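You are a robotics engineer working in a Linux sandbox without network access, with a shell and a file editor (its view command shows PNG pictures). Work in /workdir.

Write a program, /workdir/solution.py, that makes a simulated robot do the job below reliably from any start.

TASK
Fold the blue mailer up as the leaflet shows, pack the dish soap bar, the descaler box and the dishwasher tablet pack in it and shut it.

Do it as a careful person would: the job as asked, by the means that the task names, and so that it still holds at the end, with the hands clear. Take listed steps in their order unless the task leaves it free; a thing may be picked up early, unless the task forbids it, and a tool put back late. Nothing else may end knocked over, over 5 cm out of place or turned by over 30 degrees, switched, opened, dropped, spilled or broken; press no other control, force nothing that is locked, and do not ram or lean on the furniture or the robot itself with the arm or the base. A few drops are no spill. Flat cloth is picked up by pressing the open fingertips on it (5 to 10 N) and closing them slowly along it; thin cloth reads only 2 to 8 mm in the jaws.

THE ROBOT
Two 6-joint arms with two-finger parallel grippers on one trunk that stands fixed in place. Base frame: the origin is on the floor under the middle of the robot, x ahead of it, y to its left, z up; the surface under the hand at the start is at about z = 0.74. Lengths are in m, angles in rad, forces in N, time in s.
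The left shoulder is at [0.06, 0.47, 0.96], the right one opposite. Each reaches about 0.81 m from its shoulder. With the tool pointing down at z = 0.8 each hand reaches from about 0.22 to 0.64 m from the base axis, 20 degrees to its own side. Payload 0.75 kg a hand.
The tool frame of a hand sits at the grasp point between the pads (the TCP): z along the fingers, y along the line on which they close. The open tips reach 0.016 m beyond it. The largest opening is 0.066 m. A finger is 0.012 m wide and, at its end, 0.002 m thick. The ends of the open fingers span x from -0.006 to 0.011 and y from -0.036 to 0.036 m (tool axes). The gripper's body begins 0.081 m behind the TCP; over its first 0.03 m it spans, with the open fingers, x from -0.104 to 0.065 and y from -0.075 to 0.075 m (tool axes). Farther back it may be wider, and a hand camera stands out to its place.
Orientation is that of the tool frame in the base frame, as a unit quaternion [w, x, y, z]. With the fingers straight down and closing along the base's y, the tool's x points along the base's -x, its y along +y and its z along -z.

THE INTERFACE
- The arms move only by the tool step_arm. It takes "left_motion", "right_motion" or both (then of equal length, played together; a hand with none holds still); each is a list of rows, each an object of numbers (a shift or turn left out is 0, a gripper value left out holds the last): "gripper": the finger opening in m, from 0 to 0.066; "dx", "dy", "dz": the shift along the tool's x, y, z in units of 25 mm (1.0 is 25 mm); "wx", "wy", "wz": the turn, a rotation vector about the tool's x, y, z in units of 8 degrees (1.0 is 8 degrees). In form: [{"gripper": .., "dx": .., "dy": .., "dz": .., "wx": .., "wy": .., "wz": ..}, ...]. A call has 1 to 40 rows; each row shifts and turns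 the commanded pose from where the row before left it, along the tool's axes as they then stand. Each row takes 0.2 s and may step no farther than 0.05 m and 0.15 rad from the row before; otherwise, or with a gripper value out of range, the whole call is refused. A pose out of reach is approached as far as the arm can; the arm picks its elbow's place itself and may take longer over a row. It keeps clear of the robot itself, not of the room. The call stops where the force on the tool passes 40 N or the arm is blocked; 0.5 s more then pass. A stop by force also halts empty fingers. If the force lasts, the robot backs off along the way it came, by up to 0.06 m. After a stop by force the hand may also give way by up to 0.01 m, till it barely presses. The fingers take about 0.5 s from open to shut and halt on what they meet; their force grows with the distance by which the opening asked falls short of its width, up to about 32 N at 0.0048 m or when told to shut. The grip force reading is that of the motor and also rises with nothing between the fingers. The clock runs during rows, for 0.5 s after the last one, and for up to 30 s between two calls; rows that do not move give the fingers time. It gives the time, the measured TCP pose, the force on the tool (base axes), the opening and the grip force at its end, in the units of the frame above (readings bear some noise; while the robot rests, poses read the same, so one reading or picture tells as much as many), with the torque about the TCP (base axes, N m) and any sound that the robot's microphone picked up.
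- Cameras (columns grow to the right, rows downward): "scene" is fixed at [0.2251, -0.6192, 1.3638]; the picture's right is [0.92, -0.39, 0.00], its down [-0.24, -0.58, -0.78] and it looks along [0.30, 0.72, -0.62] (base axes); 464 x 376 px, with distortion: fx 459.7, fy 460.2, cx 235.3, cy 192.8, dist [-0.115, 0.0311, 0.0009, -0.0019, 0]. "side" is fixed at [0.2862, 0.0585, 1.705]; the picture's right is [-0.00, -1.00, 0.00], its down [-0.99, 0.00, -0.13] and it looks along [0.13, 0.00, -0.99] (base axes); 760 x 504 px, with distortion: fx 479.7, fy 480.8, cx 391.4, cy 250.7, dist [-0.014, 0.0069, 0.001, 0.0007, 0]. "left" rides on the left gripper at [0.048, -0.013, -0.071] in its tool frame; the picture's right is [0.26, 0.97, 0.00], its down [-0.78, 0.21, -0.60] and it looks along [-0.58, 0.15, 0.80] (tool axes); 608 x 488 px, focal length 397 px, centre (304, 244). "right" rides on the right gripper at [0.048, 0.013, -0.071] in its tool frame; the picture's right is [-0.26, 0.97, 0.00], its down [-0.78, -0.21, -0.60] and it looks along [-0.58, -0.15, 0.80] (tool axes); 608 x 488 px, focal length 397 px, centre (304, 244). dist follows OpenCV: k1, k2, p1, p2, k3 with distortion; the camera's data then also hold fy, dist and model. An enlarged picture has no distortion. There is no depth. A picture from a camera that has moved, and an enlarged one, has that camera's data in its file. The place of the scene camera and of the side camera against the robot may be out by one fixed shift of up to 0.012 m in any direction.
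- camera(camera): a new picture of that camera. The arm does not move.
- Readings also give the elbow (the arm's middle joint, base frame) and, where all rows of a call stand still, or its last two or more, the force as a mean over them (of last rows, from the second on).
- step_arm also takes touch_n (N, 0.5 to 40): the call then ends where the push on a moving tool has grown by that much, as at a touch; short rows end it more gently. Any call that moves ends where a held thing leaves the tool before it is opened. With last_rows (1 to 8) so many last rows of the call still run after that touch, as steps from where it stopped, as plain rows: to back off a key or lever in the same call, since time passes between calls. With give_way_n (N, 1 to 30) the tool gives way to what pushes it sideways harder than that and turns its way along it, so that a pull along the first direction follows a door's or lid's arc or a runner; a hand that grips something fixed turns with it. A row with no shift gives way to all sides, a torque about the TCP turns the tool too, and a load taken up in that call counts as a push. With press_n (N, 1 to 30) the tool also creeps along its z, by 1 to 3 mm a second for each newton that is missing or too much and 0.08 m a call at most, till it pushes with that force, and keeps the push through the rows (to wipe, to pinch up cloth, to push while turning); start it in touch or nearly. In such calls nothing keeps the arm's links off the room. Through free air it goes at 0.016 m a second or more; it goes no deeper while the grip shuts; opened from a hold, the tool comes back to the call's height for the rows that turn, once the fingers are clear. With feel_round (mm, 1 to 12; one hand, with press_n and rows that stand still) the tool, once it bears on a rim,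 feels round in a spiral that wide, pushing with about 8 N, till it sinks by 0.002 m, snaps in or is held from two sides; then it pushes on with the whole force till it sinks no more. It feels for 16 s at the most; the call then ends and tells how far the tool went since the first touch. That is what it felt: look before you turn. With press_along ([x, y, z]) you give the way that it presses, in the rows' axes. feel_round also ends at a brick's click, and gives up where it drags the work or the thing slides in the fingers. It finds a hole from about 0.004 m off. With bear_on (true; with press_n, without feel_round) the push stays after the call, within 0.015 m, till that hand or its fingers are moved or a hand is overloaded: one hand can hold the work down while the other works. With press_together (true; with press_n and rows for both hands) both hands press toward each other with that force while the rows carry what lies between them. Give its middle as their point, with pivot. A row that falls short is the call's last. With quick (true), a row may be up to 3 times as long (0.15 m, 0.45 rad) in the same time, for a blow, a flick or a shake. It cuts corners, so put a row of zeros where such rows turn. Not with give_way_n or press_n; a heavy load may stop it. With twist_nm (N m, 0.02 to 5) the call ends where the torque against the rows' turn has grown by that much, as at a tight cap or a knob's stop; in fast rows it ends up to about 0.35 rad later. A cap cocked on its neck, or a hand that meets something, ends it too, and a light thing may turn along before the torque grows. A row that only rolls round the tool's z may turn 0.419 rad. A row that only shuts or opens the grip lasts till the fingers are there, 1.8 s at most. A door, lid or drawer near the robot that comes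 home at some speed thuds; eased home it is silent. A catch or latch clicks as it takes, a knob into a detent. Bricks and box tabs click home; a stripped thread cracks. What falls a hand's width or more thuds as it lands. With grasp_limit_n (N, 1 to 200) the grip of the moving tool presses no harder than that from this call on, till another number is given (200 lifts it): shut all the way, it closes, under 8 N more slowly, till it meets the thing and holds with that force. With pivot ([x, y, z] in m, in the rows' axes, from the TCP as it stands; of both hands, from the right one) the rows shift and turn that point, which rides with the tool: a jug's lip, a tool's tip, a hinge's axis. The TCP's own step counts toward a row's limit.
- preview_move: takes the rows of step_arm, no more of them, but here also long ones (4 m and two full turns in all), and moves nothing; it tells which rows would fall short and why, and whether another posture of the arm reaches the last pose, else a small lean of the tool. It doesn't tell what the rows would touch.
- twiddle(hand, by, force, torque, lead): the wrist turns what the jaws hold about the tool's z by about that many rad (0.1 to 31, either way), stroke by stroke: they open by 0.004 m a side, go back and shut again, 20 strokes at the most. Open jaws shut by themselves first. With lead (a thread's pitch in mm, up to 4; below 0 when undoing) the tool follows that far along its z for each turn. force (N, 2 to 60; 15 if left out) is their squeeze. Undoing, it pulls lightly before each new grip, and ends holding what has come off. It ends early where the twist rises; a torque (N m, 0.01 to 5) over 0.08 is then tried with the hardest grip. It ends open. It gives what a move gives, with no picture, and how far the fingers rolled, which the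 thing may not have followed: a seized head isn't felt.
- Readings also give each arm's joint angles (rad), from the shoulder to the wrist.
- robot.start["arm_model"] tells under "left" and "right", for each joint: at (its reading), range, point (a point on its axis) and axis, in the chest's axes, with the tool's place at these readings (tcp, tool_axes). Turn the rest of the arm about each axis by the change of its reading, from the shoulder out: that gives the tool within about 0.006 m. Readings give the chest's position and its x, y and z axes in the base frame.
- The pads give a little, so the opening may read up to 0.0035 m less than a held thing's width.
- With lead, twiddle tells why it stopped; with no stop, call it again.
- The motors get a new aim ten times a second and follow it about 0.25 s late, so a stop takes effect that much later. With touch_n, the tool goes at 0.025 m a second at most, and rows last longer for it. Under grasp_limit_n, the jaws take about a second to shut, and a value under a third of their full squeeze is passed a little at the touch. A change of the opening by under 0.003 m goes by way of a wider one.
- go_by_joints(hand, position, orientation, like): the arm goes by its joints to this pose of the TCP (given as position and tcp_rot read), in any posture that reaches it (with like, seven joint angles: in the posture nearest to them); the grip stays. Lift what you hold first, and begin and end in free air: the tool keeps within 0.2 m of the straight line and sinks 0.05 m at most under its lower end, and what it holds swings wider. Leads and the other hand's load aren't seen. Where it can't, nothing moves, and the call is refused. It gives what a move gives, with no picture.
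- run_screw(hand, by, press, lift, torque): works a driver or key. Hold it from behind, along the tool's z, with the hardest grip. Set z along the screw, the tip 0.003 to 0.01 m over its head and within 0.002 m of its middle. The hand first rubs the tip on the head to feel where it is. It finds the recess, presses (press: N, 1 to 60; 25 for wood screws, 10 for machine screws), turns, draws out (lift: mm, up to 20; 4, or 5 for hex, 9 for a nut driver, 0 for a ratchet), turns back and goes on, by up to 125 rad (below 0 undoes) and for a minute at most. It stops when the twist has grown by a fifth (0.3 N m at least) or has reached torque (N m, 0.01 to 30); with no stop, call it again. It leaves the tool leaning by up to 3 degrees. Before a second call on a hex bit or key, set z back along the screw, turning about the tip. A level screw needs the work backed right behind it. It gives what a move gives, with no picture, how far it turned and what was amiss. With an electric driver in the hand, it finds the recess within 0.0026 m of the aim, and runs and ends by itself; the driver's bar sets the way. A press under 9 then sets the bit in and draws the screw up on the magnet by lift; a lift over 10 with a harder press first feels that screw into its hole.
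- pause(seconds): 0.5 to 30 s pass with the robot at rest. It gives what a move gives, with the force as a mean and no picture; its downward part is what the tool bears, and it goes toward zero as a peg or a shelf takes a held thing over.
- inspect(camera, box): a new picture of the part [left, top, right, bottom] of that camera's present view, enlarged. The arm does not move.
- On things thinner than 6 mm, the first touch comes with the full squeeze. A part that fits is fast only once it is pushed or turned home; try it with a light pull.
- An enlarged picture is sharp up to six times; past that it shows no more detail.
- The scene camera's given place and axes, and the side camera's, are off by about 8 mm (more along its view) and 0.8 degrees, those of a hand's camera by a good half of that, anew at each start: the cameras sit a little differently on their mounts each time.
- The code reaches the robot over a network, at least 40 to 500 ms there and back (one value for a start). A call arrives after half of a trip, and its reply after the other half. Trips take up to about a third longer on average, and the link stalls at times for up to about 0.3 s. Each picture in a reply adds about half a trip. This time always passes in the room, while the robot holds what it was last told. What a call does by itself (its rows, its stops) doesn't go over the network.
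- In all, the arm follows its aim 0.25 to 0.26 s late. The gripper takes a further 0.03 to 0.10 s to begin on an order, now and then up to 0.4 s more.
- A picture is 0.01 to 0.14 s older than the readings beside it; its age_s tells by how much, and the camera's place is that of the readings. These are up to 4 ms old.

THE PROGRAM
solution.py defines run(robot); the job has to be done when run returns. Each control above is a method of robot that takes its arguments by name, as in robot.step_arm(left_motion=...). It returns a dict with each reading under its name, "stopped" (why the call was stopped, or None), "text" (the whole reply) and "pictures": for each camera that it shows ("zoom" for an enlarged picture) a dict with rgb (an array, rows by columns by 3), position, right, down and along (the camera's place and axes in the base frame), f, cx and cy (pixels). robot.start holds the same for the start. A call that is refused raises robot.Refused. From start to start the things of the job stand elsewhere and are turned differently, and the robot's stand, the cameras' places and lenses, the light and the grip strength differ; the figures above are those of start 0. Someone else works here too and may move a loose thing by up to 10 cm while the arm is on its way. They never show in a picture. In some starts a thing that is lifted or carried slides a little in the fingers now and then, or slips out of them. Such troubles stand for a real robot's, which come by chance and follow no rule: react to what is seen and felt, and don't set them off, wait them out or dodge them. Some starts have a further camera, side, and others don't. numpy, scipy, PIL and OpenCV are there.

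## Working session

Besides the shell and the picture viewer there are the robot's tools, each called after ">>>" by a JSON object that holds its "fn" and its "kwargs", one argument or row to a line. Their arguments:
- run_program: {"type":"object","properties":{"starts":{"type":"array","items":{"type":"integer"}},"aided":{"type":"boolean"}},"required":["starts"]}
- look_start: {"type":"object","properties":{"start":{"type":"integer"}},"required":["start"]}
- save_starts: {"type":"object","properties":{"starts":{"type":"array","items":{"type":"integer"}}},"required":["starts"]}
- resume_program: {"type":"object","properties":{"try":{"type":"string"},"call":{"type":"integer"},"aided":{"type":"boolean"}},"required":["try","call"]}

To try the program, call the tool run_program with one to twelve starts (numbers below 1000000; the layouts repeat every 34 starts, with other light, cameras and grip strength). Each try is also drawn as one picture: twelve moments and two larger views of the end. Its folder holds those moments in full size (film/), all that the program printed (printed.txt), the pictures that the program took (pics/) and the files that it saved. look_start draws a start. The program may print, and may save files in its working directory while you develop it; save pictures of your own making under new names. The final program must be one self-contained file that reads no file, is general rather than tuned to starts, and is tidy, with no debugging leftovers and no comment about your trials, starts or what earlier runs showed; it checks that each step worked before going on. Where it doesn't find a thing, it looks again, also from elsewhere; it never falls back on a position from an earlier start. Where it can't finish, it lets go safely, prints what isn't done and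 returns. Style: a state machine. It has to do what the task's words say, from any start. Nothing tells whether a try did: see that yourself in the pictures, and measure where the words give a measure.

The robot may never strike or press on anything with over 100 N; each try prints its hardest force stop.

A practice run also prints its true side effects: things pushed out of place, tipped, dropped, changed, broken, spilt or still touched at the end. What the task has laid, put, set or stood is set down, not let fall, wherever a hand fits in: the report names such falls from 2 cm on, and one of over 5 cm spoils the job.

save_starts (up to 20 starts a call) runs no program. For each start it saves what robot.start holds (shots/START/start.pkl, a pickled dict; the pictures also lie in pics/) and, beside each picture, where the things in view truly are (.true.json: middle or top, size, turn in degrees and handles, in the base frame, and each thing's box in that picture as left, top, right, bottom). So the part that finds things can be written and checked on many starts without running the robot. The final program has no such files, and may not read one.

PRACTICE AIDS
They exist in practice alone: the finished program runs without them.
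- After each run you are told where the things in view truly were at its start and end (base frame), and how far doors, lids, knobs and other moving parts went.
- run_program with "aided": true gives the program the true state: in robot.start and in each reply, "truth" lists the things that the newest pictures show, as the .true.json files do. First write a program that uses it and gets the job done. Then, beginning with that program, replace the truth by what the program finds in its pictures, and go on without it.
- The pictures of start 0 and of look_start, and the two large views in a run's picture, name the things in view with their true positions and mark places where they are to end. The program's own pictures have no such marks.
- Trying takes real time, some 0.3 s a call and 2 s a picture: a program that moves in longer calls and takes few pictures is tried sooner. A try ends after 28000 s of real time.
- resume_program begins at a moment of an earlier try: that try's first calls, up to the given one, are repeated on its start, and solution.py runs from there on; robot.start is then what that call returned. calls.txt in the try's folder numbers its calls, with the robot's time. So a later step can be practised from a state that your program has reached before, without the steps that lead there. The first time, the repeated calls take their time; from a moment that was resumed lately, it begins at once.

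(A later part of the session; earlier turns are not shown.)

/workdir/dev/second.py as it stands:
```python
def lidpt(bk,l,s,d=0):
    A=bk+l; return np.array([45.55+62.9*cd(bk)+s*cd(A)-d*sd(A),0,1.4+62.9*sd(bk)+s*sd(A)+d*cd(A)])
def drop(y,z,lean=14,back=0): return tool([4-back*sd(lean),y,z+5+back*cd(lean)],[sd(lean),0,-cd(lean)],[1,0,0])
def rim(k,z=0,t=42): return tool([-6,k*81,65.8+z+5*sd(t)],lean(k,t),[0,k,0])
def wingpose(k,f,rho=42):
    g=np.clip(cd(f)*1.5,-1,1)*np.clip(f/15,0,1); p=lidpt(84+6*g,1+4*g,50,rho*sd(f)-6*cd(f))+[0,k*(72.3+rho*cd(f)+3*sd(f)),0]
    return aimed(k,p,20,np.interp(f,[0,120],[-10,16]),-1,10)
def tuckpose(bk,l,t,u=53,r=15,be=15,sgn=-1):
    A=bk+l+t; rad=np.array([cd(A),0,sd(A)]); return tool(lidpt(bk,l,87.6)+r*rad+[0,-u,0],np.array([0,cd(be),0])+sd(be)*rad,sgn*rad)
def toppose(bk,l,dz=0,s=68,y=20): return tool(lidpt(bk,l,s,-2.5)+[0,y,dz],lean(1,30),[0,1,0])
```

```bash
cd /workdir/dev/final; sed -n 271,520p 90_job.py; cat ../harness.py; cat ../../tools/build.py ../../tools/fl.py
```

```text
        def tilted(share):
            return turn(X, side * share * (12 if side == RIGHT else 20), [0, 217 if side == RIGHT else -84.7, 0])

        def under_flap(angle, tilt=0, out=0, up=0, radius=None):
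            u, z = on_flap(angle, 0, 0, (radius or np.interp(angle, [15, 55], [98, 114])) - WALL - WALL_TOP)
            _, y, z = apply(tilted(tilt), [0, side * (u + out), z + up])
            return at_flap(side, (side * y, z), 33, OPEN / 2)

        def rolling(angle):
            return at_flap(side, (81.5 - 50 * sin(angle) + 2 * cos(angle), 66 + 50 * cos(angle) + 2 * sin(angle)), 33, OPEN / 2)

        name = SIDES[side]
        self.hold_front_wall(-side)
        grip, frame = self.aim(-side), self.mailer.frame
        self.reach(side, under_flap(0, 1, 75, 25), OPEN)
        self.go(-side, [tilted(share) @ grip for share in (0.25, 0.5, 0.75, 1)], load=-1 * Z)
        self.go(side, [under_flap(0, 1, 58, -32), under_flap(0, 1, 0, -32)])
        self.expect({name + " outer": 50, name + " top": 28, name + " inner": 8})
        shares = np.linspace(1, 0, 9)[1:]
        self.body.move({-side: [frame @ tilted(share) @ grip for share in shares],
                        side: [frame @ under_flap(55 - 71 * share, share) for share in shares]}, 100, loads={-side: -12 * Z})
        self.go(side, [under_flap(a, radius=116) for a in np.linspace(60, 88, 5)])
        self.go(side, [rolling(a) for a in np.linspace(10, 70, 5)])
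        self.go(side, [rolling(a) for a in np.linspace(55, 10, 4)] + [under_flap(a, radius=116) for a in (80, 70, 60)]
                + [at_flap(side, place, 33, OPEN / 2) for place in ((190, 110), (200, 130))], pace=30)
        return self.measure(side)[name + " outer"] > 30

    def nudge_back_wall(self):
        def finger(x, out):
            return from_side(RIGHT, [x, -out, 160], 25, FRONT, roll=15, offset=OPEN / 2)

        self.reach(RIGHT, finger(105, 135), OPEN)
        self.go(RIGHT, [finger(105, 52)], pace=30)
        self.go(RIGHT, [finger(24, 52)], pace=10)
        self.go(RIGHT, [finger(75, 52), finger(75, 140)], pace=30)

    def lock_side(self, side):
        """Roll the inner wall down inside, pinch both walls together and push the tab into its slot."""
        def pinching(z, out=75, opening=10):
            return at_flap(side, (out, z), 90, -opening / 2)

        def inside(angle):
            top = np.interp(angle, [120, 165], [88, 84])
            return on_flap(90, top, angle - top, 54)

        name = SIDES[side]
        self.hold_front_wall(-side)
        if side == RIGHT:
            self.nudge_back_wall()
        self.reach(side, at_flap(side, (175, 105), 68, -OPEN / 2), OPEN)
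        self.expect({name + " outer": 90, name + " top": 82, name + " inner": 98}, 50)
        self.go(side, [at_flap(side, on_flap(*crease), dip, -OPEN / 2) for *crease, dip in (
            (36, 25, 5, 46, 68), (50, 28, 8, 45, 68), (65, 32, 11, 44, 68), (80, 35, 13, 44, 68), (93, 36, 13, 44, 68),
            (93, 50, 14, 44, 69), (92, 64, 14, 44, 71), (92, 78, 14, 44, 74), (91, 92, 14, 46, 78), (90, 95, 18, 49, 81),
            (90, 95, 25, 53, 84))])
        self.go(side, [at_flap(side, inside(120 + 42 * s), 84 + 6 * s, -(OPEN - 36 * s) / 2) for s in np.linspace(0, 1, 8)[1:]],
                grip=30, gradual=True)
        self.body.clicked = False
        for _ in range(2):
            self.go(side, [pinching(12)] * 2, grip=0, load=0 * Z, grasp_limit_n=200)
            for z, force in ((10, 8), (7, 13)):
                if not self.body.clicked:
                    self.go(side, [pinching(z)] * 2, grip=0, load=-force * Z, grasp_limit_n=10)
            if self.body.clicked:
                break
            self.go(side, [pinching(12, 73, 16)] * 2, grip=16, load=0 * Z)
        self.body.move({side: [self.arms[side].pose]}, grips={side: 0}, loads={side: -5 * Z}, grasp_limit_n=200)
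        self.go(side, [pinching(20)] * 2, grip=45, load=0 * Z)
        self.go(side, [shift(x=-10) @ pinching(100, 78)])
        if self.body.clicked:
            self.expect({f"{name} {end} ear": 90 for end in ENDS.values()}, 1)
        return self.measure(side)[name + " outer"] > 80 and self.body.clicked

    # ------------------------------------------------------------ the things to pack

    def grasps(self, item, frame, sides=tuple(SIDES)):
        """The ways (side, the thing's frame) in which a hand can take a thing that lies at frame; the easiest first."""
        ways = [(side, way) for side in sides for way in (frame, frame @ turn(Z, 180))
                if all(self.is_free(side, over_item(way, back), OPEN, 2, item) for back in (0, 40, 110))
                and self.room.clearance(self.arms[side].shape(self.arms[side].posture(over_item(way)), OPEN)) > 10]
        return sorted(ways, key=lambda way: -way[0] * frame[1, 3] - 100 * way[1][0, 0])

    def free_place(self, side, item, area=None):
        """The nearest place out of the way at which a thing can be set down and picked up again."""
        x, y, yaw = place_of(item.frame)
        others = cKDTree(np.vstack([other.points() for other in self.items if other is not item] + [self.mailer.points()]))
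        places = grid(np.arange(240, 600, 15), np.arange(-480, 480, 15), [-60, -30, 0, 30, 60, 90, -90]).reshape(-1, 3)
        for place in places[np.argsort(np.linalg.norm(places[:, :2] - [x, y], axis=1) + 0.2 * np.abs(places[:, 2]))]:
            frame = on_table(*place)
            points = apply(frame, item.corners()[::2] * [[1], [1], [1], [1]])
            points = np.vstack([points, (points + points[[1, 3, 0, 2]]) / 2])
            if (self.room.on_table(points, 15).all() and self.room.clearance(points) > 20 and others.query(points)[0].min() > 30
                    and (area is None or area.query(points[:, :2])[0].min() > 24)
                    and any(way is frame for _, way in self.grasps(item, frame, [side]))):
                return frame
        raise Trouble(f"there is no free place for the {item.name}")

    def find_again(self, item):
        for side in SIDES:
            self.release(side)
        frame = item.search(self.survey_views(), self.room, (470, 10), (260, 430))
        if frame is None:
            raise Trouble(f"the {item.name} is not to be seen")
        item.frame = frame

    def sight_item(self, side, item):
        """Look at a thing from where the hand is; tells whether it still lies where it was thought to."""
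        view = self.body.hand_view(side)
        frame = item.sight(view, item.frame)
        if frame is None:
            frame = item.search([view] + [self.body.fixed_view(name) for name in self.body.fixed], self.room, item.frame[:2, 3], (130, 130))
        if frame is None:
            self.find_again(item)
            return False
        still, item.frame = is_near(frame, item.frame, 10, 12), frame
        return still

    def draw_in(self, item):
        """Press on a thing that lies out of reach and draw it nearer."""
        side = min(SIDES, key=lambda side: np.linalg.norm(item.frame[:2, 3] - self.arms[side].points[0, :2]))
        toward = unit((self.arms[side].points[0] - item.frame[:3, 3]) * [1, 1, 0])

        def touching(frame):
            direction = -sin(32) * toward - cos(32) * Z
            return fingertips(frame[:3, 3] + (item.size[2] + 1) * Z, direction, -toward)

        self.travel(side, shift(*40 * toward + 90 * Z) @ touching(item.frame), OPEN)
        if self.sight_item(side, item):
            goal = self.free_place(side, item)
            self.travel(side, shift(z=30) @ touching(item.frame), 24)
            self.body.move({side: [touching(item.frame)]}, 6, loads={side: -5 * Z})
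            self.body.move({side: [touching(goal)]}, 10)
            self.withdraw(side, 24)
            item.frame = pose(item.frame[:3, :3], goal[:3, 3])

    def pick_up(self, item):
        for _ in range(7):
            ways = self.grasps(item, item.frame)
            if not ways:
                self.draw_in(item)
                continue
            side, item.frame = ways[0]
            arm = self.arms[side]
            self.travel(side, over_item(item.frame, 100), OPEN)
            if not self.sight_item(side, item):
                continue
            self.body.move({side: [over_item(item.frame, 28)]})
            self.body.settle(side)
            self.body.move({side: [over_item(item.frame)]}, 10)
            self.body.move({side: [arm.aim]}, grips={side: 0})
            if -4 < arm.opening - item.size[1] < 2.5:
                arm.grip, self.holds[side] = item.size[1], item
                arm.held, item.frame = item.points(inverse(over_item(np.eye(4)))), item.frame
                self.body.move({side: [shift(z=35) @ arm.aim]})
                return side
            self.withdraw(side, OPEN)
        raise Trouble(f"the {item.name} could not be picked up")

    def set_down(self, side, item, frame, height):
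        arm = self.arms[side]
        self.carry(side, item, over_item(frame, height))
        self.body.settle(side)
        self.body.move({side: [shift(z=2) @ over_item(frame)]}, 10)
        self.body.move({side: [arm.aim] * 2}, grips={side: item.size[1] + 7})
        arm.held, self.holds[side], item.frame = arm.held[:0], None, frame
        self.body.move({side: [over_item(frame, height + 30)]})

    def carry(self, side, item, target):
        arm, item.frame = self.arms[side], None
        self.body.play({side: self.route(side, target, arm.grip)})
        arm.learn()

    def pack(self, index):
        item = self.items[index]
        for side in SIDES:
            self.release(side)
            self.travel(side, self.rest_pose(side), OPEN)
        self.measure(RIGHT if index == 1 else LEFT)
        side = self.pick_up(item)
        self.set_down(side, item, self.mailer.frame @ shift(*item.berth), 70)
        self.body.hand_view(side)
        item.packed = True
        return True

    # ------------------------------------------------------------ the lid

    def hold_tuck(self, side):
        if self.holds[side] != "tuck flap":
            self.release(-side)
            self.measure(side)
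            T = on_tuck(side, back=np.clip(self.mailer.angles["back"] + 0.6 * self.mailer.angles["lid"] + 2, 84, 90))
            self.pinch(side, "tuck flap", T, shift(*-100 * T[:3, 2]), 0)
            self.go(side, [on_tuck(side)], load=-7 * Z)
            self.expect({"back": 88, "lid": 1}, 5)
            self.measure(-side)

    def fold_wing(self, side):
        name = SIDES[side] + " wing"
        self.hold_tuck(-side)
        self.reach(side, shift(20, 60 * side) @ behind_wing(side, -20), 0)
        self.go(side, [behind_wing(side, -20)])
        self.expect({name: 99}, 50)
        self.go(side, [behind_wing(side, a) for a in np.linspace(-5, 170, 13)])
        self.body.pause(3)
        self.go(side, [behind_wing(side, a) for a in np.linspace(155, 70, 7)] + [shift(y=80 * side) @ behind_wing(side, 70)])
        return self.measure(side)[name] > 88

    def shut(self):
        """Fold the tuck flap, lead it in behind the front wall and press the lid down."""
        self.hold_tuck(LEFT)
        self.expect({"tuck": 82}, 10)
        self.go(LEFT, [on_tuck(LEFT, a) for a in np.linspace(8, 82, 10)])
        self.measure(RIGHT)
        self.reach(RIGHT, astride(58, 172, OPEN, y=-120, lean=30), OPEN)
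        self.go(RIGHT, [astride(58, 172, OPEN), astride(58, 159, OPEN)])
        self.holds[RIGHT] = "lid"
        self.go(LEFT, [self.aim(LEFT)] * 2, grip=16, load=0 * Z)
        self.holds[LEFT] = None
        self.go(LEFT, [self.aim(LEFT) @ shift(z=-110)])
        self.measure(LEFT)
        self.press(LEFT, "rim", shift(y=-5 * cos(58)) @ pressing(LEFT, -13, 80, 66, 58), 14, 40)
        self.expect({"lid": 91, "tuck": 88, "back": 89}, 50)
        self.go(RIGHT, [astride(58, 146, OPEN), astride(55, 137, 58)], grip=58, gradual=True, pace=5, load=-3 * Z)
        self.go(RIGHT, [astride_tuck(14, 108, 42, 12, 84)], grip=43, gradual=True, pace=4)
        for stage in ((30, 107, 41, 22), (45, 107, 39, 28), (57, 107, 36, 31), (69, 104, 32, 33)):
            self.go(RIGHT, [astride_tuck(*stage)], pace=5)
        self.go(RIGHT, [on_lid(75, 85, 47, 10, 56)], grip=47)
        self.go(RIGHT, [on_lid(75, 85, radius=56)], grip=OPEN, gradual=True, pace=3)
        self.go(RIGHT, [on_lid(*angles) for angles in ((79, 86), (83, 87), (87, 88), (89, 89), (90, 90))], load=-12 * Z)
        self.body.pause(3)
        self.go(RIGHT, [shift(z=2) @ on_lid(90, 90)], load=0 * Z)
        self.go(RIGHT, [shift(z=25) @ on_lid(90, 90)], pace=5)
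        for side in (RIGHT, LEFT):
            self.release(side)
            self.travel(side, self.rest_pose(side), OPEN)
        angles = self.measure(RIGHT)
        self.travel(RIGHT, self.rest_pose(RIGHT), OPEN)
        return angles["back"] + angles["lid"] > 172


def run(robot):
    Job(robot).run()


# ================================================================ DEV HARNESS
import pickle as _pk, time as _time, traceback as _tb, zlib as _zl, sys as _sys
np.set_printoptions(precision=1, suppress=True, linewidth=200)
LOG = []; MARKS = []; JOB = []
def fmt(v): return " ".join("%.0f" % u for u in v)
class Proxy:
    def __init__(s, robot, n=0):
        s._r = robot; s.n = n; s.start = robot.start; s.Refused = robot.Refused; s.last = robot.start; s.t = 0; s.truth = robot.start.get("truth")
    def __getattr__(s, k):
        f = getattr(s._r, k)
        def g(*a, **kw):
            if k == "inspect" or k == "camera": s.cam = kw["camera"]
            s.n += 1; r = f(*a, **kw); s.last = r; s.t = r.get("time", s.t)
            if r.get("truth"): s.truth = r["truth"]
            if r.get("stopped"): print("   STOP", s.n, where(), r["stopped"])
            if r.get("heard"): print("   heard", s.n, where(), r["heard"])
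            return r
        return g
def where():
    return "/".join("%s:%d" % (f.name, f.lineno) for f in _tb.extract_stack()[:-2] if f.name in vars(Job) and f.name not in ("run", "go", "travel"))
_view_init = View.__init__
def _init(s, picture, source, joints=None):
    _view_init(s, picture, source, joints)
    if JOB:
        j = JOB[0]; p = j.body.robot
        s.entry = dict(kind="view", call=p.n, source=source, joints=joints, meta={k: v for k, v in picture.items() if k != "rgb"}, where=where(), truth=p.last.get("truth"))
        LOG.append(s.entry)
View.__init__ = _init
for _name in ("hand_view", "fixed_view"):
    def _wrap(f):
        def g(*a, **k):
            v = f(*a, **k); v.entry["pose"] = v.pose; return v
        return g
    setattr(Body, _name, _wrap(getattr(Body, _name)))
CLASSES = {c.__name__: c for c in globals().copy().values() if isinstance(c, type) and c.__module__ == Arm.__module__}
def pack_state(o):
    if isinstance(o, Proxy): return None
    if isinstance(o, View): return ("@", "View", {k: v for k, v in vars(o).items() if k in ("source", "joints", "pose", "focal", "centre", "size")})
    if type(o).__name__ in CLASSES and not isinstance(o, tuple): return ("@", type(o).__name__, pack_state(vars(o)))
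    if type(o) is dict: return {k: pack_state(v) for k, v in o.items()}
    if type(o) is list: return [pack_state(v) for v in o]
    return o
def unpack_state(o):
    if type(o) is tuple and len(o) == 3 and isinstance(o[0], str) and o[0] == "@":
        x = object.__new__(CLASSES[o[1]]); x.__dict__.update(unpack_state(o[2])); return x
    if type(o) is dict: return {k: unpack_state(v) for k, v in o.items()}
    if type(o) is list: return [unpack_state(v) for v in o]
    return o
_step = Job.step
def _logged_step(s, state):
    MARKS.append((state, s.body.robot.n, _zl.compress(_pk.dumps(pack_state(s)))))
    print("== %s call %d t=%d" % (state, s.body.robot.n, s.body.robot.t))
    if state in STOP_AT: raise KeyboardInterrupt
    return _step(s, state)
Job.step = _logged_step
STOP_AT = ()
def run(robot):
    proxy = Proxy(robot)
    if RESUME:
        state, proxy.n, blob = RESUME; job = unpack_state(_pk.loads(_zl.decompress(blob))); job.body.robot = proxy; job.body.take(robot.start); job.state = state
    else:
        _pk.dump({k: v for k, v in robot.start.items() if k != "pictures"} | {"pictures": {n: {k: v for k, v in p.items() if k != "rgb"} for n, p in robot.start["pictures"].items()}}, open("start.pkl", "wb"))
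        job = Job(proxy)
    JOB.append(job)
    try: job.run()
    except KeyboardInterrupt: pass
    except Exception: print(_tb.format_exc()[-1500:])
    finally:
        _pk.dump(LOG, open("log.pkl", "wb")); _pk.dump(MARKS, open("marks.pkl", "wb")); print("calls", proxy.n, "time", proxy.t)
"""build.py final | build.py dev/override.py [RUN START MARK_INDEX_OR_NAME]"""
import sys,glob,pickle
src=''.join(open(f).read() for f in sorted(glob.glob('/workdir/dev/final/*.py')))
if sys.argv[1]!='final':
    src+=open('/workdir/dev/harness.py').read(); R=None
    if len(sys.argv)>2:
        d=glob.glob(f'/workdir/runs/{int(sys.argv[2]):03d}_start{sys.argv[3]}')[0]; M=pickle.load(open(d+'/marks.pkl','rb')); k=sys.argv[4]
        R=[m for m in M if m[1]==int(k)][-1] if k.isdigit() else [m for m in M if m[0]==k][0]
        if len(sys.argv)>5: R=(sys.argv[5],)+R[1:]
        print('resume',d.split('/')[-1],'call',R[1],R[0],len(R[2]))
    src+=f'RESUME={R!r}\n'+''.join(open(f).read() for f in sys.argv[1].split(','))
compile(src,'s','exec'); open('/workdir/solution.py','w').write(src)
import sys,pickle,glob,json,os,time
sys.path.insert(0,'/workdir/tools'); from mont import mont
exec(compile(''.join(open(f).read() for f in sorted(glob.glob('/workdir/dev/final/*.py'))),'/workdir/tmp/all.py','exec'))
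open('/workdir/tmp/all.py','w').write(''.join(open(f).read() for f in sorted(glob.glob('/workdir/dev/final/*.py'))))
np.set_printoptions(precision=1,suppress=True,linewidth=200)
TP=pickle.load(open('/workdir/tmp/true_pose.pkl','rb'))
def true_M(s): y,c=TP[s%34]; return on_table(c[0],c[1],np.degrees(y))
def start(s): return pickle.load(open(f'/workdir/shots/{s}/start.pkl','rb'))
def truth(s):
    T={}
    for f in glob.glob(f'/workdir/shots/{s}/pics/*.true.json'):
        for t in json.load(open(f))['things']: T[t['name']]=t
    return T
SAVED=list(range(34))+list(range(1020,1040))
def rundir(n,s=None): return sorted(glob.glob(f'/workdir/runs/{n:03d}_start{"*" if s is None else s}'))
def overlay(view,rgb,m,col=(0,255,255),reach=3):
    im=rgb[:,:,::-1].copy()
    P=m.poses()
    for T,o in zip(P,OUTLINES):
        p=np.vstack([np.linspace(a,b,12) for a,b in zip(o,np.roll(o,-1,0))]); sg=np.sign((view.eye-T[:3,3])@T[:3,2]); Q=apply(T,np.c_[p,np.full(len(p),sg*1.4)]); uv,d=view.project(Q)
        vis=(m.first_hit(view.eye,Q-view.eye)>1-4/d)&(d>15)
        for i in range(len(uv)-1):
            if vis[i] and vis[i+1]: cv2.line(im,tuple(np.int32(uv[i]*8)),tuple(np.int32(uv[i+1]*8)),col,1,cv2.LINE_AA,3)
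    if reach:
        p,_,a,ms=match_edges(view,m,reach)
        for u in view.project(p+a*ms[:,None])[0]: cv2.circle(im,tuple(np.int32(u*8)),12,(0,0,255),-1,cv2.LINE_AA,3)
    return im
def load_log(d):
    L=pickle.load(open(d+'/log.pkl','rb')); V=[e for e in L if e['kind']=='view']
    F=sorted((f for f in glob.glob(d+'/pics/*.png') if not os.path.basename(f).startswith('000')),key=lambda f:int(os.path.basename(f).split('_')[0]))
    for e,f in zip(V[::-1],F[::-1]): e['file']=f
    return L
def load_start(d):
    st=pickle.load(open(d+'/start.pkl','rb'))
    for n,p in st['pictures'].items(): p['rgb']=cv2.imread(f'{d}/pics/000_{n}.png')[:,:,::-1]
    return st
def rgb_of(d,e): return cv2.imread(e['file'])[:,:,::-1]
def view_of(d,e):
    v=View({**e['meta'],'rgb':rgb_of(d,e)},e['source'],e['joints']); v.pose=e.get('pose',v.pose); return v
```

```bash
cd /workdir; wc dev/x.py dev/e25.py dev/e26.py dev/e32.py dev/base.py dev/arm.py dev/second.py dev/none.py tools/dry.py; cat dev/x.py; cat dev/none.py
```

```text
  202   893 14756 dev/x.py
  103   446  8099 dev/e25.py
   42   184  3670 dev/e26.py
   43   202  4205 dev/e32.py
   47   175  2592 dev/base.py
  123   443  6511 dev/arm.py
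   10    29   794 dev/second.py
    1     0     1 dev/none.py
   52   214  3488 tools/dry.py
  623  2586 44116 total
np.set_printoptions(precision=1,suppress=True,linewidth=200)
class X(Body):
    dyl=0
    def __init__(s,robot):
        super().__init__(robot)
        s.arm["left"].off=np.radians([-1.0,-0.1,0.1,2.0,0.4,-2.6]); s.arm["right"].off=np.radians([-0.2,0.2,-0.4,0.2,0.7,-4.2])
        s.W=pose(rotv([0,0,YAW22]),[*C22,0.74]); s.cams=pickle.loads(CAMS)
    def tip(s,h,dy=0): return apply(inv(s.W)@s.arm[h].T,TIP+[0,dy/1000,0])*1000
    def snap(s,label,P=(0,0,30),half=130,cam="side",dy=0):
        c=s.cams[cam]; box=boxof(c,apply(s.W,np.array(P)/1000),half/1000); s.pic(cam,box,label); s.say(label,s.log[-1]["truth"],dy)
    def say(s,label,truth=None,dy=0):
        o=[]
        for t in truth or []:
            n=t["name"][12:]
            if t["name"]=="blue mailer": o.insert(0,"M%s y%d t%d"%(np.round(apply(inv(s.W),t["centre"])*1000).astype(int),t["yaw"]+90,t["tilt"]))
            elif "now" in t and abs(t["now"])>=1.5: o.append(n.replace("left ","L").replace("right ","R").replace(" wall","").replace("wall ","").replace("lid wing","wing")+"=%.0f"%t["now"])
        f=lambda v:" ".join("%.0f"%u for u in v)
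        print(label,"L",f(s.tip("left",s.dyl)),"/",f(s.arm["left"].force),"R",f(s.tip("right",dy)),"/",f(s.arm["right"].force),"|"," ".join(sorted(o)))
    def mv(s,step=0.02,grip={},load={},opts={},**p): s.move({h:[s.W@T for T in (v if isinstance(v,list) else [v])] for h,v in p.items()},step,grip=grip,load=load,**opts)
    def sw(s,grip={},**p): s.swing({h:s.W@T for h,T in p.items()},grip=grip)
def grab(b,T,f=8,g=None):
    """put hands down (tool poses by height) and press"""
    b.sw(grip={h:0 if g is None else g for h in T},**{h:t(50) for h,t in T.items()}); b.learn(*T)
    b.mv(**{h:t(9) for h,t in T.items()}); b.settle(*T,n=1); b.mv(step=0.003,**{h:t(2.8) for h,t in T.items()})
    b.mv(load={h:[0,0,-f] for h in T},**{h:t(2.8) for h,t in T.items()})
def release(b,*hands,up=50):
    b.move({h:b.arm[h].aim for h in hands},load={h:[0,0,0] for h in hands}); b.move({h:pose(np.eye(3),[0,0,up/1000])@b.arm[h].aim for h in hands})
DRY=False
def rehome(b):
    if DRY and b.W[0,3]<0.33: b.W=pose(np.eye(3),[0.365,0.025,0.74])
    b.pic("side",boxof(b.cams["side"],b.W[:3,3],0.15),"rehome"); t=[t for t in b.log.pop()["truth"] or [] if t["name"]=="blue mailer"]
    if t: b.W=pose(rotv([0,0,np.radians(t[0]["yaw"]+90)]),[*t[0]["centre"][:2],0.74]); print("home",t[0]["centre"],t[0]["yaw"])
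def lean(k,t): return [0,-k*sd(t),-cd(t)]
def run(robot):
    b=X(robot)
    try: go(b)
    finally: b.save()
class Count:
    def __init__(s,robot,n): s._r=robot; s.n=n; s.start=robot.start; s.Refused=robot.Refused
    def __getattr__(s,k):
        f=getattr(s._r,k)
        def g(*a,**kw): s.n+=1; return f(*a,**kw)
        return g
def freeze(b):
    d={k:v for k,v in b.__dict__.items() if k not in("robot","log","r","arm","cams")}
    return pickle.dumps((b.robot.n,d,{h:{k:v for k,v in a.__dict__.items() if k!="kin"} for h,a in b.arm.items()}))
def run(robot):
    robot=Count(robot,0); st=robot.start
    if STATE: robot.start={**pickle.loads(START0),**{k:v for k,v in st.items() if k!="arm_model"}}
    b=X(robot); marks={}
    if STATE:
        robot.n,d,arms=pickle.loads(STATE); b.__dict__.update(d)
        for h in HANDS: b.arm[h].__dict__.update(arms[h])
    try:
        for f in STEPS[FIRST:]:
            marks[f.__name__]=freeze(b); f(b)
        marks["end"]=freeze(b)
    except RuntimeError as e: print("ERR",e)
    finally:
        b.save(); pickle.dump(marks,open("marks.pkl","wb")); print("marks",{k:pickle.loads(v)[0] for k,v in marks.items()})
HAND={1:"left",-1:"right"}
def side(k,x,u,z,e,g=66,az=0,roll=0,flip=1):
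    """hand of side k, pointing inward at elevation e; the lower fingertip at (x,k*u,z)"""
    d=[sd(az)*cd(e),-k*cd(az)*cd(e),-sd(e)]; R=frame(d,[-flip,0,0])@rotv([0,0,np.radians(k*roll)])
    return tool([x,k*u,z],d,R[:,0],k*flip*g/2)
def span(k,x,u,z,t): return tool([x,k*u,z+5*sd(t)],lean(k,t),[0,k,0])
def go1(b,k,path,load=None,g=None,step=0.02,**kw):
    h=HAND[k]; b.mv(step=step,grip={} if g is None else {h:tuple(v/1000 for v in g) if isinstance(g,tuple) else g/1000},load={} if load is None else {h:load},opts=kw,**{h:path})
def sw1(b,k,T,g=None): h=HAND[k]; b.sw(grip={} if g is None else {h:g/1000},**{h:T}); b.learn(h)
def hold2(b,k,x,u,t,f): grab(b,{HAND[k]:lambda z:span(k,x,u,z,t)},f,0.066)
def look(b,label,k=-1,P=(0,0,40),half=170,g=66,cam="side"):
    b.dyl=g/2 if k==1 else 0; b.snap(label,P,half,cam,dy=-g/2 if k==-1 else 0)
def truth_of(b,name,P):
    b.pic("side",boxof(b.cams["side"],P,0.12)); t=[t for t in b.log.pop()["truth"] or [] if t["name"]==name]
    return t[0] if t else dict(centre=P,yaw=0)
def carry(b,k,name,P,to,yaw):
    t=truth_of(b,name,P); h=HAND[k]; a=t["yaw"]%180+90
    def at(p,a,z): return pose(frame([0,0,-1],[cd(a),sd(a),0]),[p[0],p[1],0.74+z/1000])
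    a=(a+90-180+k*-40+90)%180-90+180+k*40
    b.swing({h:at(t["centre"],a,80)},grip={h:0.066}); b.learn(h); b.move({h:at(t["centre"],a,19)}); b.move({h:b.arm[h].aim},grip={h:0.0})
    b.move({h:[at(t["centre"],a,70),at(to,yaw,70),at(to,yaw,20)]}); b.move({h:b.arm[h].aim},grip={h:0.066}); b.move({h:at(to,yaw,90)})
def pry(b,k,x,hinge,r,peak=38,e=33,N=7,name=""):
    h=HAND[k]; u=hinge+r; tip=lambda:b.tip(h,k*33)*[1,k,1]; go1(b,k,side(k,x,u+8,8,e)); b.settle(h)
    for attempt in range(4):
        go1(b,k,[side(k,x,u+6,4,e),side(k,x,u+4,1,e)],step=0.003); go1(b,k,side(k,x,u+4,1,e),load=[0,0,-3]); p0=tip(); go1(b,k,[side(k,x,u,1,e)]*2,load=[0,-k*N,-3])
        p=tip(); f=b.arm[h].force; at=lambda a:side(k,x,p[1]-r+r*cd(a),0.8+r*sd(a),e)
        go1(b,k,[at(peak*i/5) for i in (1,2,3,4,5)],load=[0,-k*N*0.6*cd(peak),-N*0.6*sd(peak)+1]); p1=tip(); f1=b.arm[h].force; look(b,"pried",k)
        go1(b,k,[side(k,x,u+5,r*sd(peak)*0.8,e),side(k,x,u+12,10,e),side(k,x,u+9,5,e)],load=[0,0,0]); b.pic(h,label="before")
        go1(b,k,side(k,x,u-12,5,e),step=0.005); p2=tip(); print("  down",p0,"push",p,f,"top",p1,f1,"probe",p2,b.arm[h].force); b.pic(h,label="probe")
        if DRY or angle(b,name)>8: return
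        go1(b,k,side(k,x,u+8,8,e))
    raise RuntimeError("no lift")
def holdB(x,t): return lambda z:tool([x,0,z+5*sd(t)],[sd(t),0,-cd(t)],[1,0,0])
def ready(b):
    for k in (1,-1): h=HAND[k]; b.anchor(h,best_joints(b.arm[h],b.W@span(k,0,130,120,20)))
def drag(b):
    at=lambda dx:{HAND[k]:(lambda z,k=k:span(k,dx,130,z,20)) for k in (1,-1)}
    grab(b,at(0),6,0.066); b.mv(step=0.015,**{h:t(2.8) for h,t in at(60).items()}); release(b,*HANDS,up=80); b.mv(**{h:pose(np.eye(3),[0,0.08*k,0.1])@at(60)[h](50) for k,h in HAND.items()}); rehome(b)
def park(b):
    carry(b,-1,"dishwasher tablet pack",[0.476,-0.189,0.748],[0.26,-0.30],180)
def wedge(b,k,s,r,hinge,end,peak,f,e=33,N=5):
    h=HAND[k]; at=lambda a,u:side(k,s*(45.5+r*cd(a)+4*sd(a)),u,0.5+r*sd(a),e); tip=lambda:b.tip(h,k*33)*[1,k,1]
    go1(b,k,[at(4,end-20),at(3,hinge+6)],step=0.007,load=[0,-k*2,0])
    go1(b,k,[at(2,hinge),at(2,hinge-4),at(2,hinge-5)],load=[0,-k*N,0]); look(b,"wedged",k)
    go1(b,k,[at(4,hinge-5),at(6,hinge-6)],load=[0,-k*3,f])
    go1(b,k,[at(a,hinge-6) for a in np.arange(10,peak+1,10)],load=[-s*f*sd(peak),0,f*cd(peak)]); b.take(b.robot.pause(seconds=3)); look(b,"heaved",k)
    go1(b,k,[at(a,hinge-6) for a in np.arange(peak-10,peak/2-15,-10)],load=[0,0,0]); go1(b,k,at(peak/2-14,end+25)); look(b,"off",k)
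def hold3(b,k,T,f,g=66):
    h=HAND[k]; a=b.arm[h]
    if a.load[2]<-1: b.move({h:a.aim},load={h:[0,0,0]}); b.move({h:pose(np.eye(3),[0,0,0.012])@a.aim})
    up=pose(np.eye(3),[0,0,max(0,0.74+0.04-a.aim[2,3])])@a.aim; near=np.linalg.norm(a.aim[:3,3]-(b.W@T(0))[:3,3])<0.06
    if near: b.move({h:[up,b.W@T(25)]},grip={h:g/1000})
    else:
        b.move({h:pose(np.eye(3),[0,0,max(0,0.74+0.11-a.aim[2,3])])@a.aim}); sw1(b,k,T(95),g)
    go1(b,k,T(9)); b.settle(h,n=1); go1(b,k,T(2.8),step=0.003); go1(b,k,T(2.8),load=[0,0,-f])
def hB(k,x,u,t): return lambda z:tool([x,k*u,z+5*sd(t)],[sd(t),0,-cd(t)],[1,0,0])
def hC(k,x,u,t): return lambda z:span(k,x,u,z,t)
def stroke(b,k,s,R,a0,a1,f,e0,g=0,wait=4):
    def at(a,u=None):
        r=np.interp(a,[30,140],R); e=np.interp(a,[90,150],[e0,40 if g==0 else e0]); d=1+5*sd(a)
        return side(k,s*(45.5+r*cd(a)+d*sd(a)),np.interp(a,[40,100],[73,64]) if u is None else u,1.4+r*sd(a)-d*cd(a),e,g)
    go1(b,k,at(a0,150),g=g); go1(b,k,at(a0))
    go1(b,k,[at(a) for a in np.arange(a0+10,91,10)],load=[-s*f,0,0]); look(b,"mid",k,g=g)
    go1(b,k,[at(a) for a in np.linspace(100,a1,5)],load=[-s*f*sd(a1),0,f*cd(a1)]); b.take(b.robot.pause(seconds=wait)); look(b,"peak",k,g=g)
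    go1(b,k,[at(a) for a in np.arange(a1-10,a1*0.55-25,-10)],load=[0,0,0],step=0.03); go1(b,k,at(a1*0.55-20,150)); look(b,"off",k,g=g)
def push_front(b,k,a0,a1,t=8,wait=4):
    h=HAND[k]; r=53
    def at(a,up=0): d=2+4*sd(a); return tool([-(45.5+r*cd(a)+d*sd(a)),0,1.4+r*sd(a)-d*cd(a)+up],[sd(t),0,-cd(t)],[-1,0,0])
    b.move({h:pose(np.eye(3),[0,0,0.08])@b.arm[h].aim}); sw1(b,k,at(a0-25,70),66); go1(b,k,at(a0-25))
    go1(b,k,[at(a) for a in np.arange(a0-15,91,10)],load=[3,0,0]); look(b,"mid",k,g=0)
    go1(b,k,[at(a) for a in np.linspace(100,a1,5)],load=[3*sd(a1),0,3*cd(a1)-1]); b.take(b.robot.pause(seconds=wait)); look(b,"peak",k,g=0)
    go1(b,k,[at(a) for a in np.arange(a1-10,55,-10)],load=[0,0,0],step=0.03); go1(b,k,at(60,70)); look(b,"off",k,g=0)
def angle(b,name,P=(0,0,30)):
    for cam in ("side","scene"):
        b.pic(cam,boxof(b.cams[cam],apply(b.W,np.array(P)/1000),0.15)); T=b.log.pop()["truth"] or []
        t=[t["now"] for t in T if t["name"]=="blue mailer "+name]
        if t: return t[0]
def roll_back(b,k,a0,a1,r=172,wait=4):
    h=HAND[k]
    def at(a,u=52,be=0):
        rad=np.array([cd(a),0,sd(a)]); return tool(np.array([45.5,k*u,1.4])+r*rad,np.array([0,-k*cd(be),0])-sd(be)*rad,rad)
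    b.move({h:pose(np.eye(3),[0,k*0.03,0.09])@b.arm[h].aim}); sw1(b,k,at(a0+4,165),66); go1(b,k,at(a0+2)); go1(b,k,[at(a0+2)]*2,g=0); look(b,"gripped",k,g=0); print(b.arm[h].opening)
    go1(b,k,[at(a) for a in np.linspace(a0+6,90,10)],step=0.03); look(b,"mid",k,g=0)
    go1(b,k,[at(a) for a in np.linspace(96,a1,9)],step=0.03); b.take(b.robot.pause(seconds=wait)); look(b,"peak",k,g=0)
    go1(b,k,[at(a) for a in np.linspace(a1-6,84,10)],step=0.03); go1(b,k,[at(84)]*2,g=66); go1(b,k,at(84,165)); look(b,"off",k,g=0)
def shift(b,k,T,x,y,yaw,f):
    """with the hand holding lightly at T, drag the blank to a new pose and press"""
    h=HAND[k]; W=pose(rotv([0,0,np.radians(yaw)]),[x,y,0.74]); n=int(max(abs(np.degrees(logr(W[:3,:3].T@b.W[:3,:3])[2]))/3,np.linalg.norm(W[:3,3]-b.W[:3,3])/0.015))+1
    b.move({h:[blend(b.W,W,(i+1)/n)@T(2.8) for i in range(n)]}); b.W=W; go1(b,k,T(2.8),load=[0,0,-f])
def err(b,h): a=b.arm[h]; return (b.W[:3,:3].T@(apply(a.T,TIP)-apply(a.aim,TIP)))*1000

def up(b,k,z,dy=0): h=HAND[k]; b.move({h:pose(np.eye(3),[0,k*dy/1000,z/1000])@b.arm[h].aim})
def unload(b,k): h=HAND[k]; b.move({h:b.arm[h].aim},load={h:[0,0,0]})
def front_pinch(k,a,u=35,t=42,r=25,dz=0):
    w=np.array([-cd(a),0,sd(a)]); y=np.array([0,k,0.]); return tool(np.array([-45.55,0,1.4+dz])+r*w+u*y,-cd(t)*w-sd(t)*y,y)
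def ear_sweep(b,k,s,a,end=150,e=45,rw=22,rho=32,wait=3):
    w=np.array([s*cd(a),0,sd(a)]); n=np.array([-s*sd(a),0,cd(a)]); y=np.array([0,k,0.])
    def at(f,dz=0):
        p=np.array([s*45.55,k*79.9,1.4+dz])+rw*w+rho*(cd(f)*y+sd(f)*n)-4*(-sd(f)*y+cd(f)*n)
        return side(k,p[0],k*p[1],p[2],e,0,flip=-s)
    T=at(-25); sw1(b,k,pose(np.eye(3),[0,k*0.05,0.06])@T,0); go1(b,k,T)
    go1(b,k,[at(f) for f in np.linspace(-10,end,14)]); b.take(b.robot.pause(seconds=wait)); look(b,"ear peak",k,g=0)
    go1(b,k,[at(f) for f in np.linspace(end-15,60,7)]); go1(b,k,pose(np.eye(3),[0,k*0.06,0.03])@at(60)); look(b,"ear off",k,g=0)
def jaw(k,u,z,e,g,inner,x=0):
    """hand in the y-z plane, housing to the front; the inner or the outer fingertip at (u,z)"""
    return side(k,x,u,z,e,-g if inner else g,flip=-1)
arc=lambda a,r=116:(83.3+r*cd(a)+2*sd(a),1.4+r*sd(a)-2*cd(a))
over=lambda a,r=50:(81.5-r*sd(a)+2*cd(a),66+r*cd(a)+2*sd(a))
def flap1(b,k,x=0):
    go1(b,k,[jaw(k,*arc(a),33,66,0,x) for a in np.linspace(8,45,6)])
    go1(b,k,[jaw(k,*arc(a),33,66,0,x) for a in np.linspace(52,88,6)])
    go1(b,k,[jaw(k,*over(a),33,66,0,x) for a in np.linspace(10,70,5)])
    go1(b,k,[jaw(k,*over(a),33,66,0,x) for a in np.linspace(55,10,4)]+[jaw(k,*arc(a),33,66,0,x) for a in (80,70,60)]+[jaw(k,190,110,33,66,0,x)],step=0.03); look(b,"off",k)
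def inner(a,r):
    """point on the outer face of the inner wall, rolled over by a, r from its crease"""
    t=np.interp(a,[0,60,120,165,180],[0,48,88,84,72]); return 83.3-6.85*sd(t)-r*sd(a)+2*cd(a),64.4+6.85*cd(t)+r*cd(a)+2*sd(a)
def flap2(b,k,x=0):
    sw1(b,k,jaw(k,172,116,68,66,1,x),66)
    go1(b,k,[jaw(k,*arc(a,121),68,66,1,x) for a in np.linspace(55,88,5)]+[jaw(k,*inner(75*s,53),68+12*s,66,1,x) for s in np.linspace(0,1,7)[1:]])
    go1(b,k,[jaw(k,*inner(75+45*s,54),80+10*s,66,1,x) for s in np.linspace(0,1,7)[1:]]); look(b,"o120",k,g=-66)
def flap3(b,k,x=0):
    h=HAND[k]; P=[inner(a,54) for a in (120,126,132,138,144,150,156,162)]; G=np.linspace(66,30,8)
    go1(b,k,[jaw(k,*p,90,g,1,x) for p,g in zip(P[1:],G[1:])],g=(66,30)); look(b,"g30",k,g=-30)
    for attempt in range(3):
        go1(b,k,[jaw(k,75,12,90,10,1,x)]*2,g=0,load=[0,0,0],grasp_limit_n=200); look(b,"shut",k,g=-10); print(b.arm[h].opening,b.r["right_gripper_force"]); heard=b.r.get("heard")
        for z,f in ((10,8),(7,13)):
            if heard: break
            go1(b,k,[jaw(k,75,z,90,10,1,x)]*2,g=0,load=[0,0,-f],grasp_limit_n=10); heard=b.r.get("heard"); look(b,"push",k,g=-10)
        if heard: break
        go1(b,k,[jaw(k,73,12,90,16,1,x)]*2,g=16,load=[0,0,0])
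    b.move({h:b.arm[h].T},load={h:[0,0,-5]},grip={h:0.0},grasp_limit_n=200)
def turned(T,w,dy=0): R=rotv(np.radians(w)); p=apply(T,TIP+[0,dy/1000,0]); return pose(R,p-R@p)@T
def hD(k,x,u,tx,ty): return lambda z:tool([x,k*u,z+5*sd(ty)],[sd(tx),-k*sd(ty),-cd(tx)*cd(ty)],[0,k,0])
def heave_pose(k,s,a,u,r=50,e=33,roll=0): return turned(side(k,s*(45.5+r*cd(a)+4*sd(a)),u,0.5+r*sd(a),e),[0,-s*roll*a,0],k*33)
def ear_pose(k,s,a,f,e,rw,rho=32,az=0,flip=-1,off=4):
    w=np.array([s*cd(a),0,sd(a)]); n=np.array([-s*sd(a),0,cd(a)]); y=np.array([0,k,0.])
    p=np.array([s*45.55,k*79.9,1.4])+rw*w+rho*(cd(f)*y+sd(f)*n)-off*(-sd(f)*y+cd(f)*n)
    return side(k,p[0],k*p[1],p[2],e,0,az=az,flip=flip)
def jawflip(k,u,z,e,g,inner,x=0,flip=-1): return side(k,x,u,z,e,-g if inner else g,flip=flip)
def aimed(k,tip,e,az,flip,roll=0,dy=0):
    d=np.array([sd(az)*cd(e),-k*cd(az)*cd(e),-sd(e)]); R=frame(d,-flip*np.array([cd(az),k*sd(az),0]))@rotv([0,0,np.radians(k*roll)]); return tool(tip,d,R[:,0],dy)
def off(x=0,y=0,z=0): return pose(np.eye(3),np.array([x,y,z])/1000)
```

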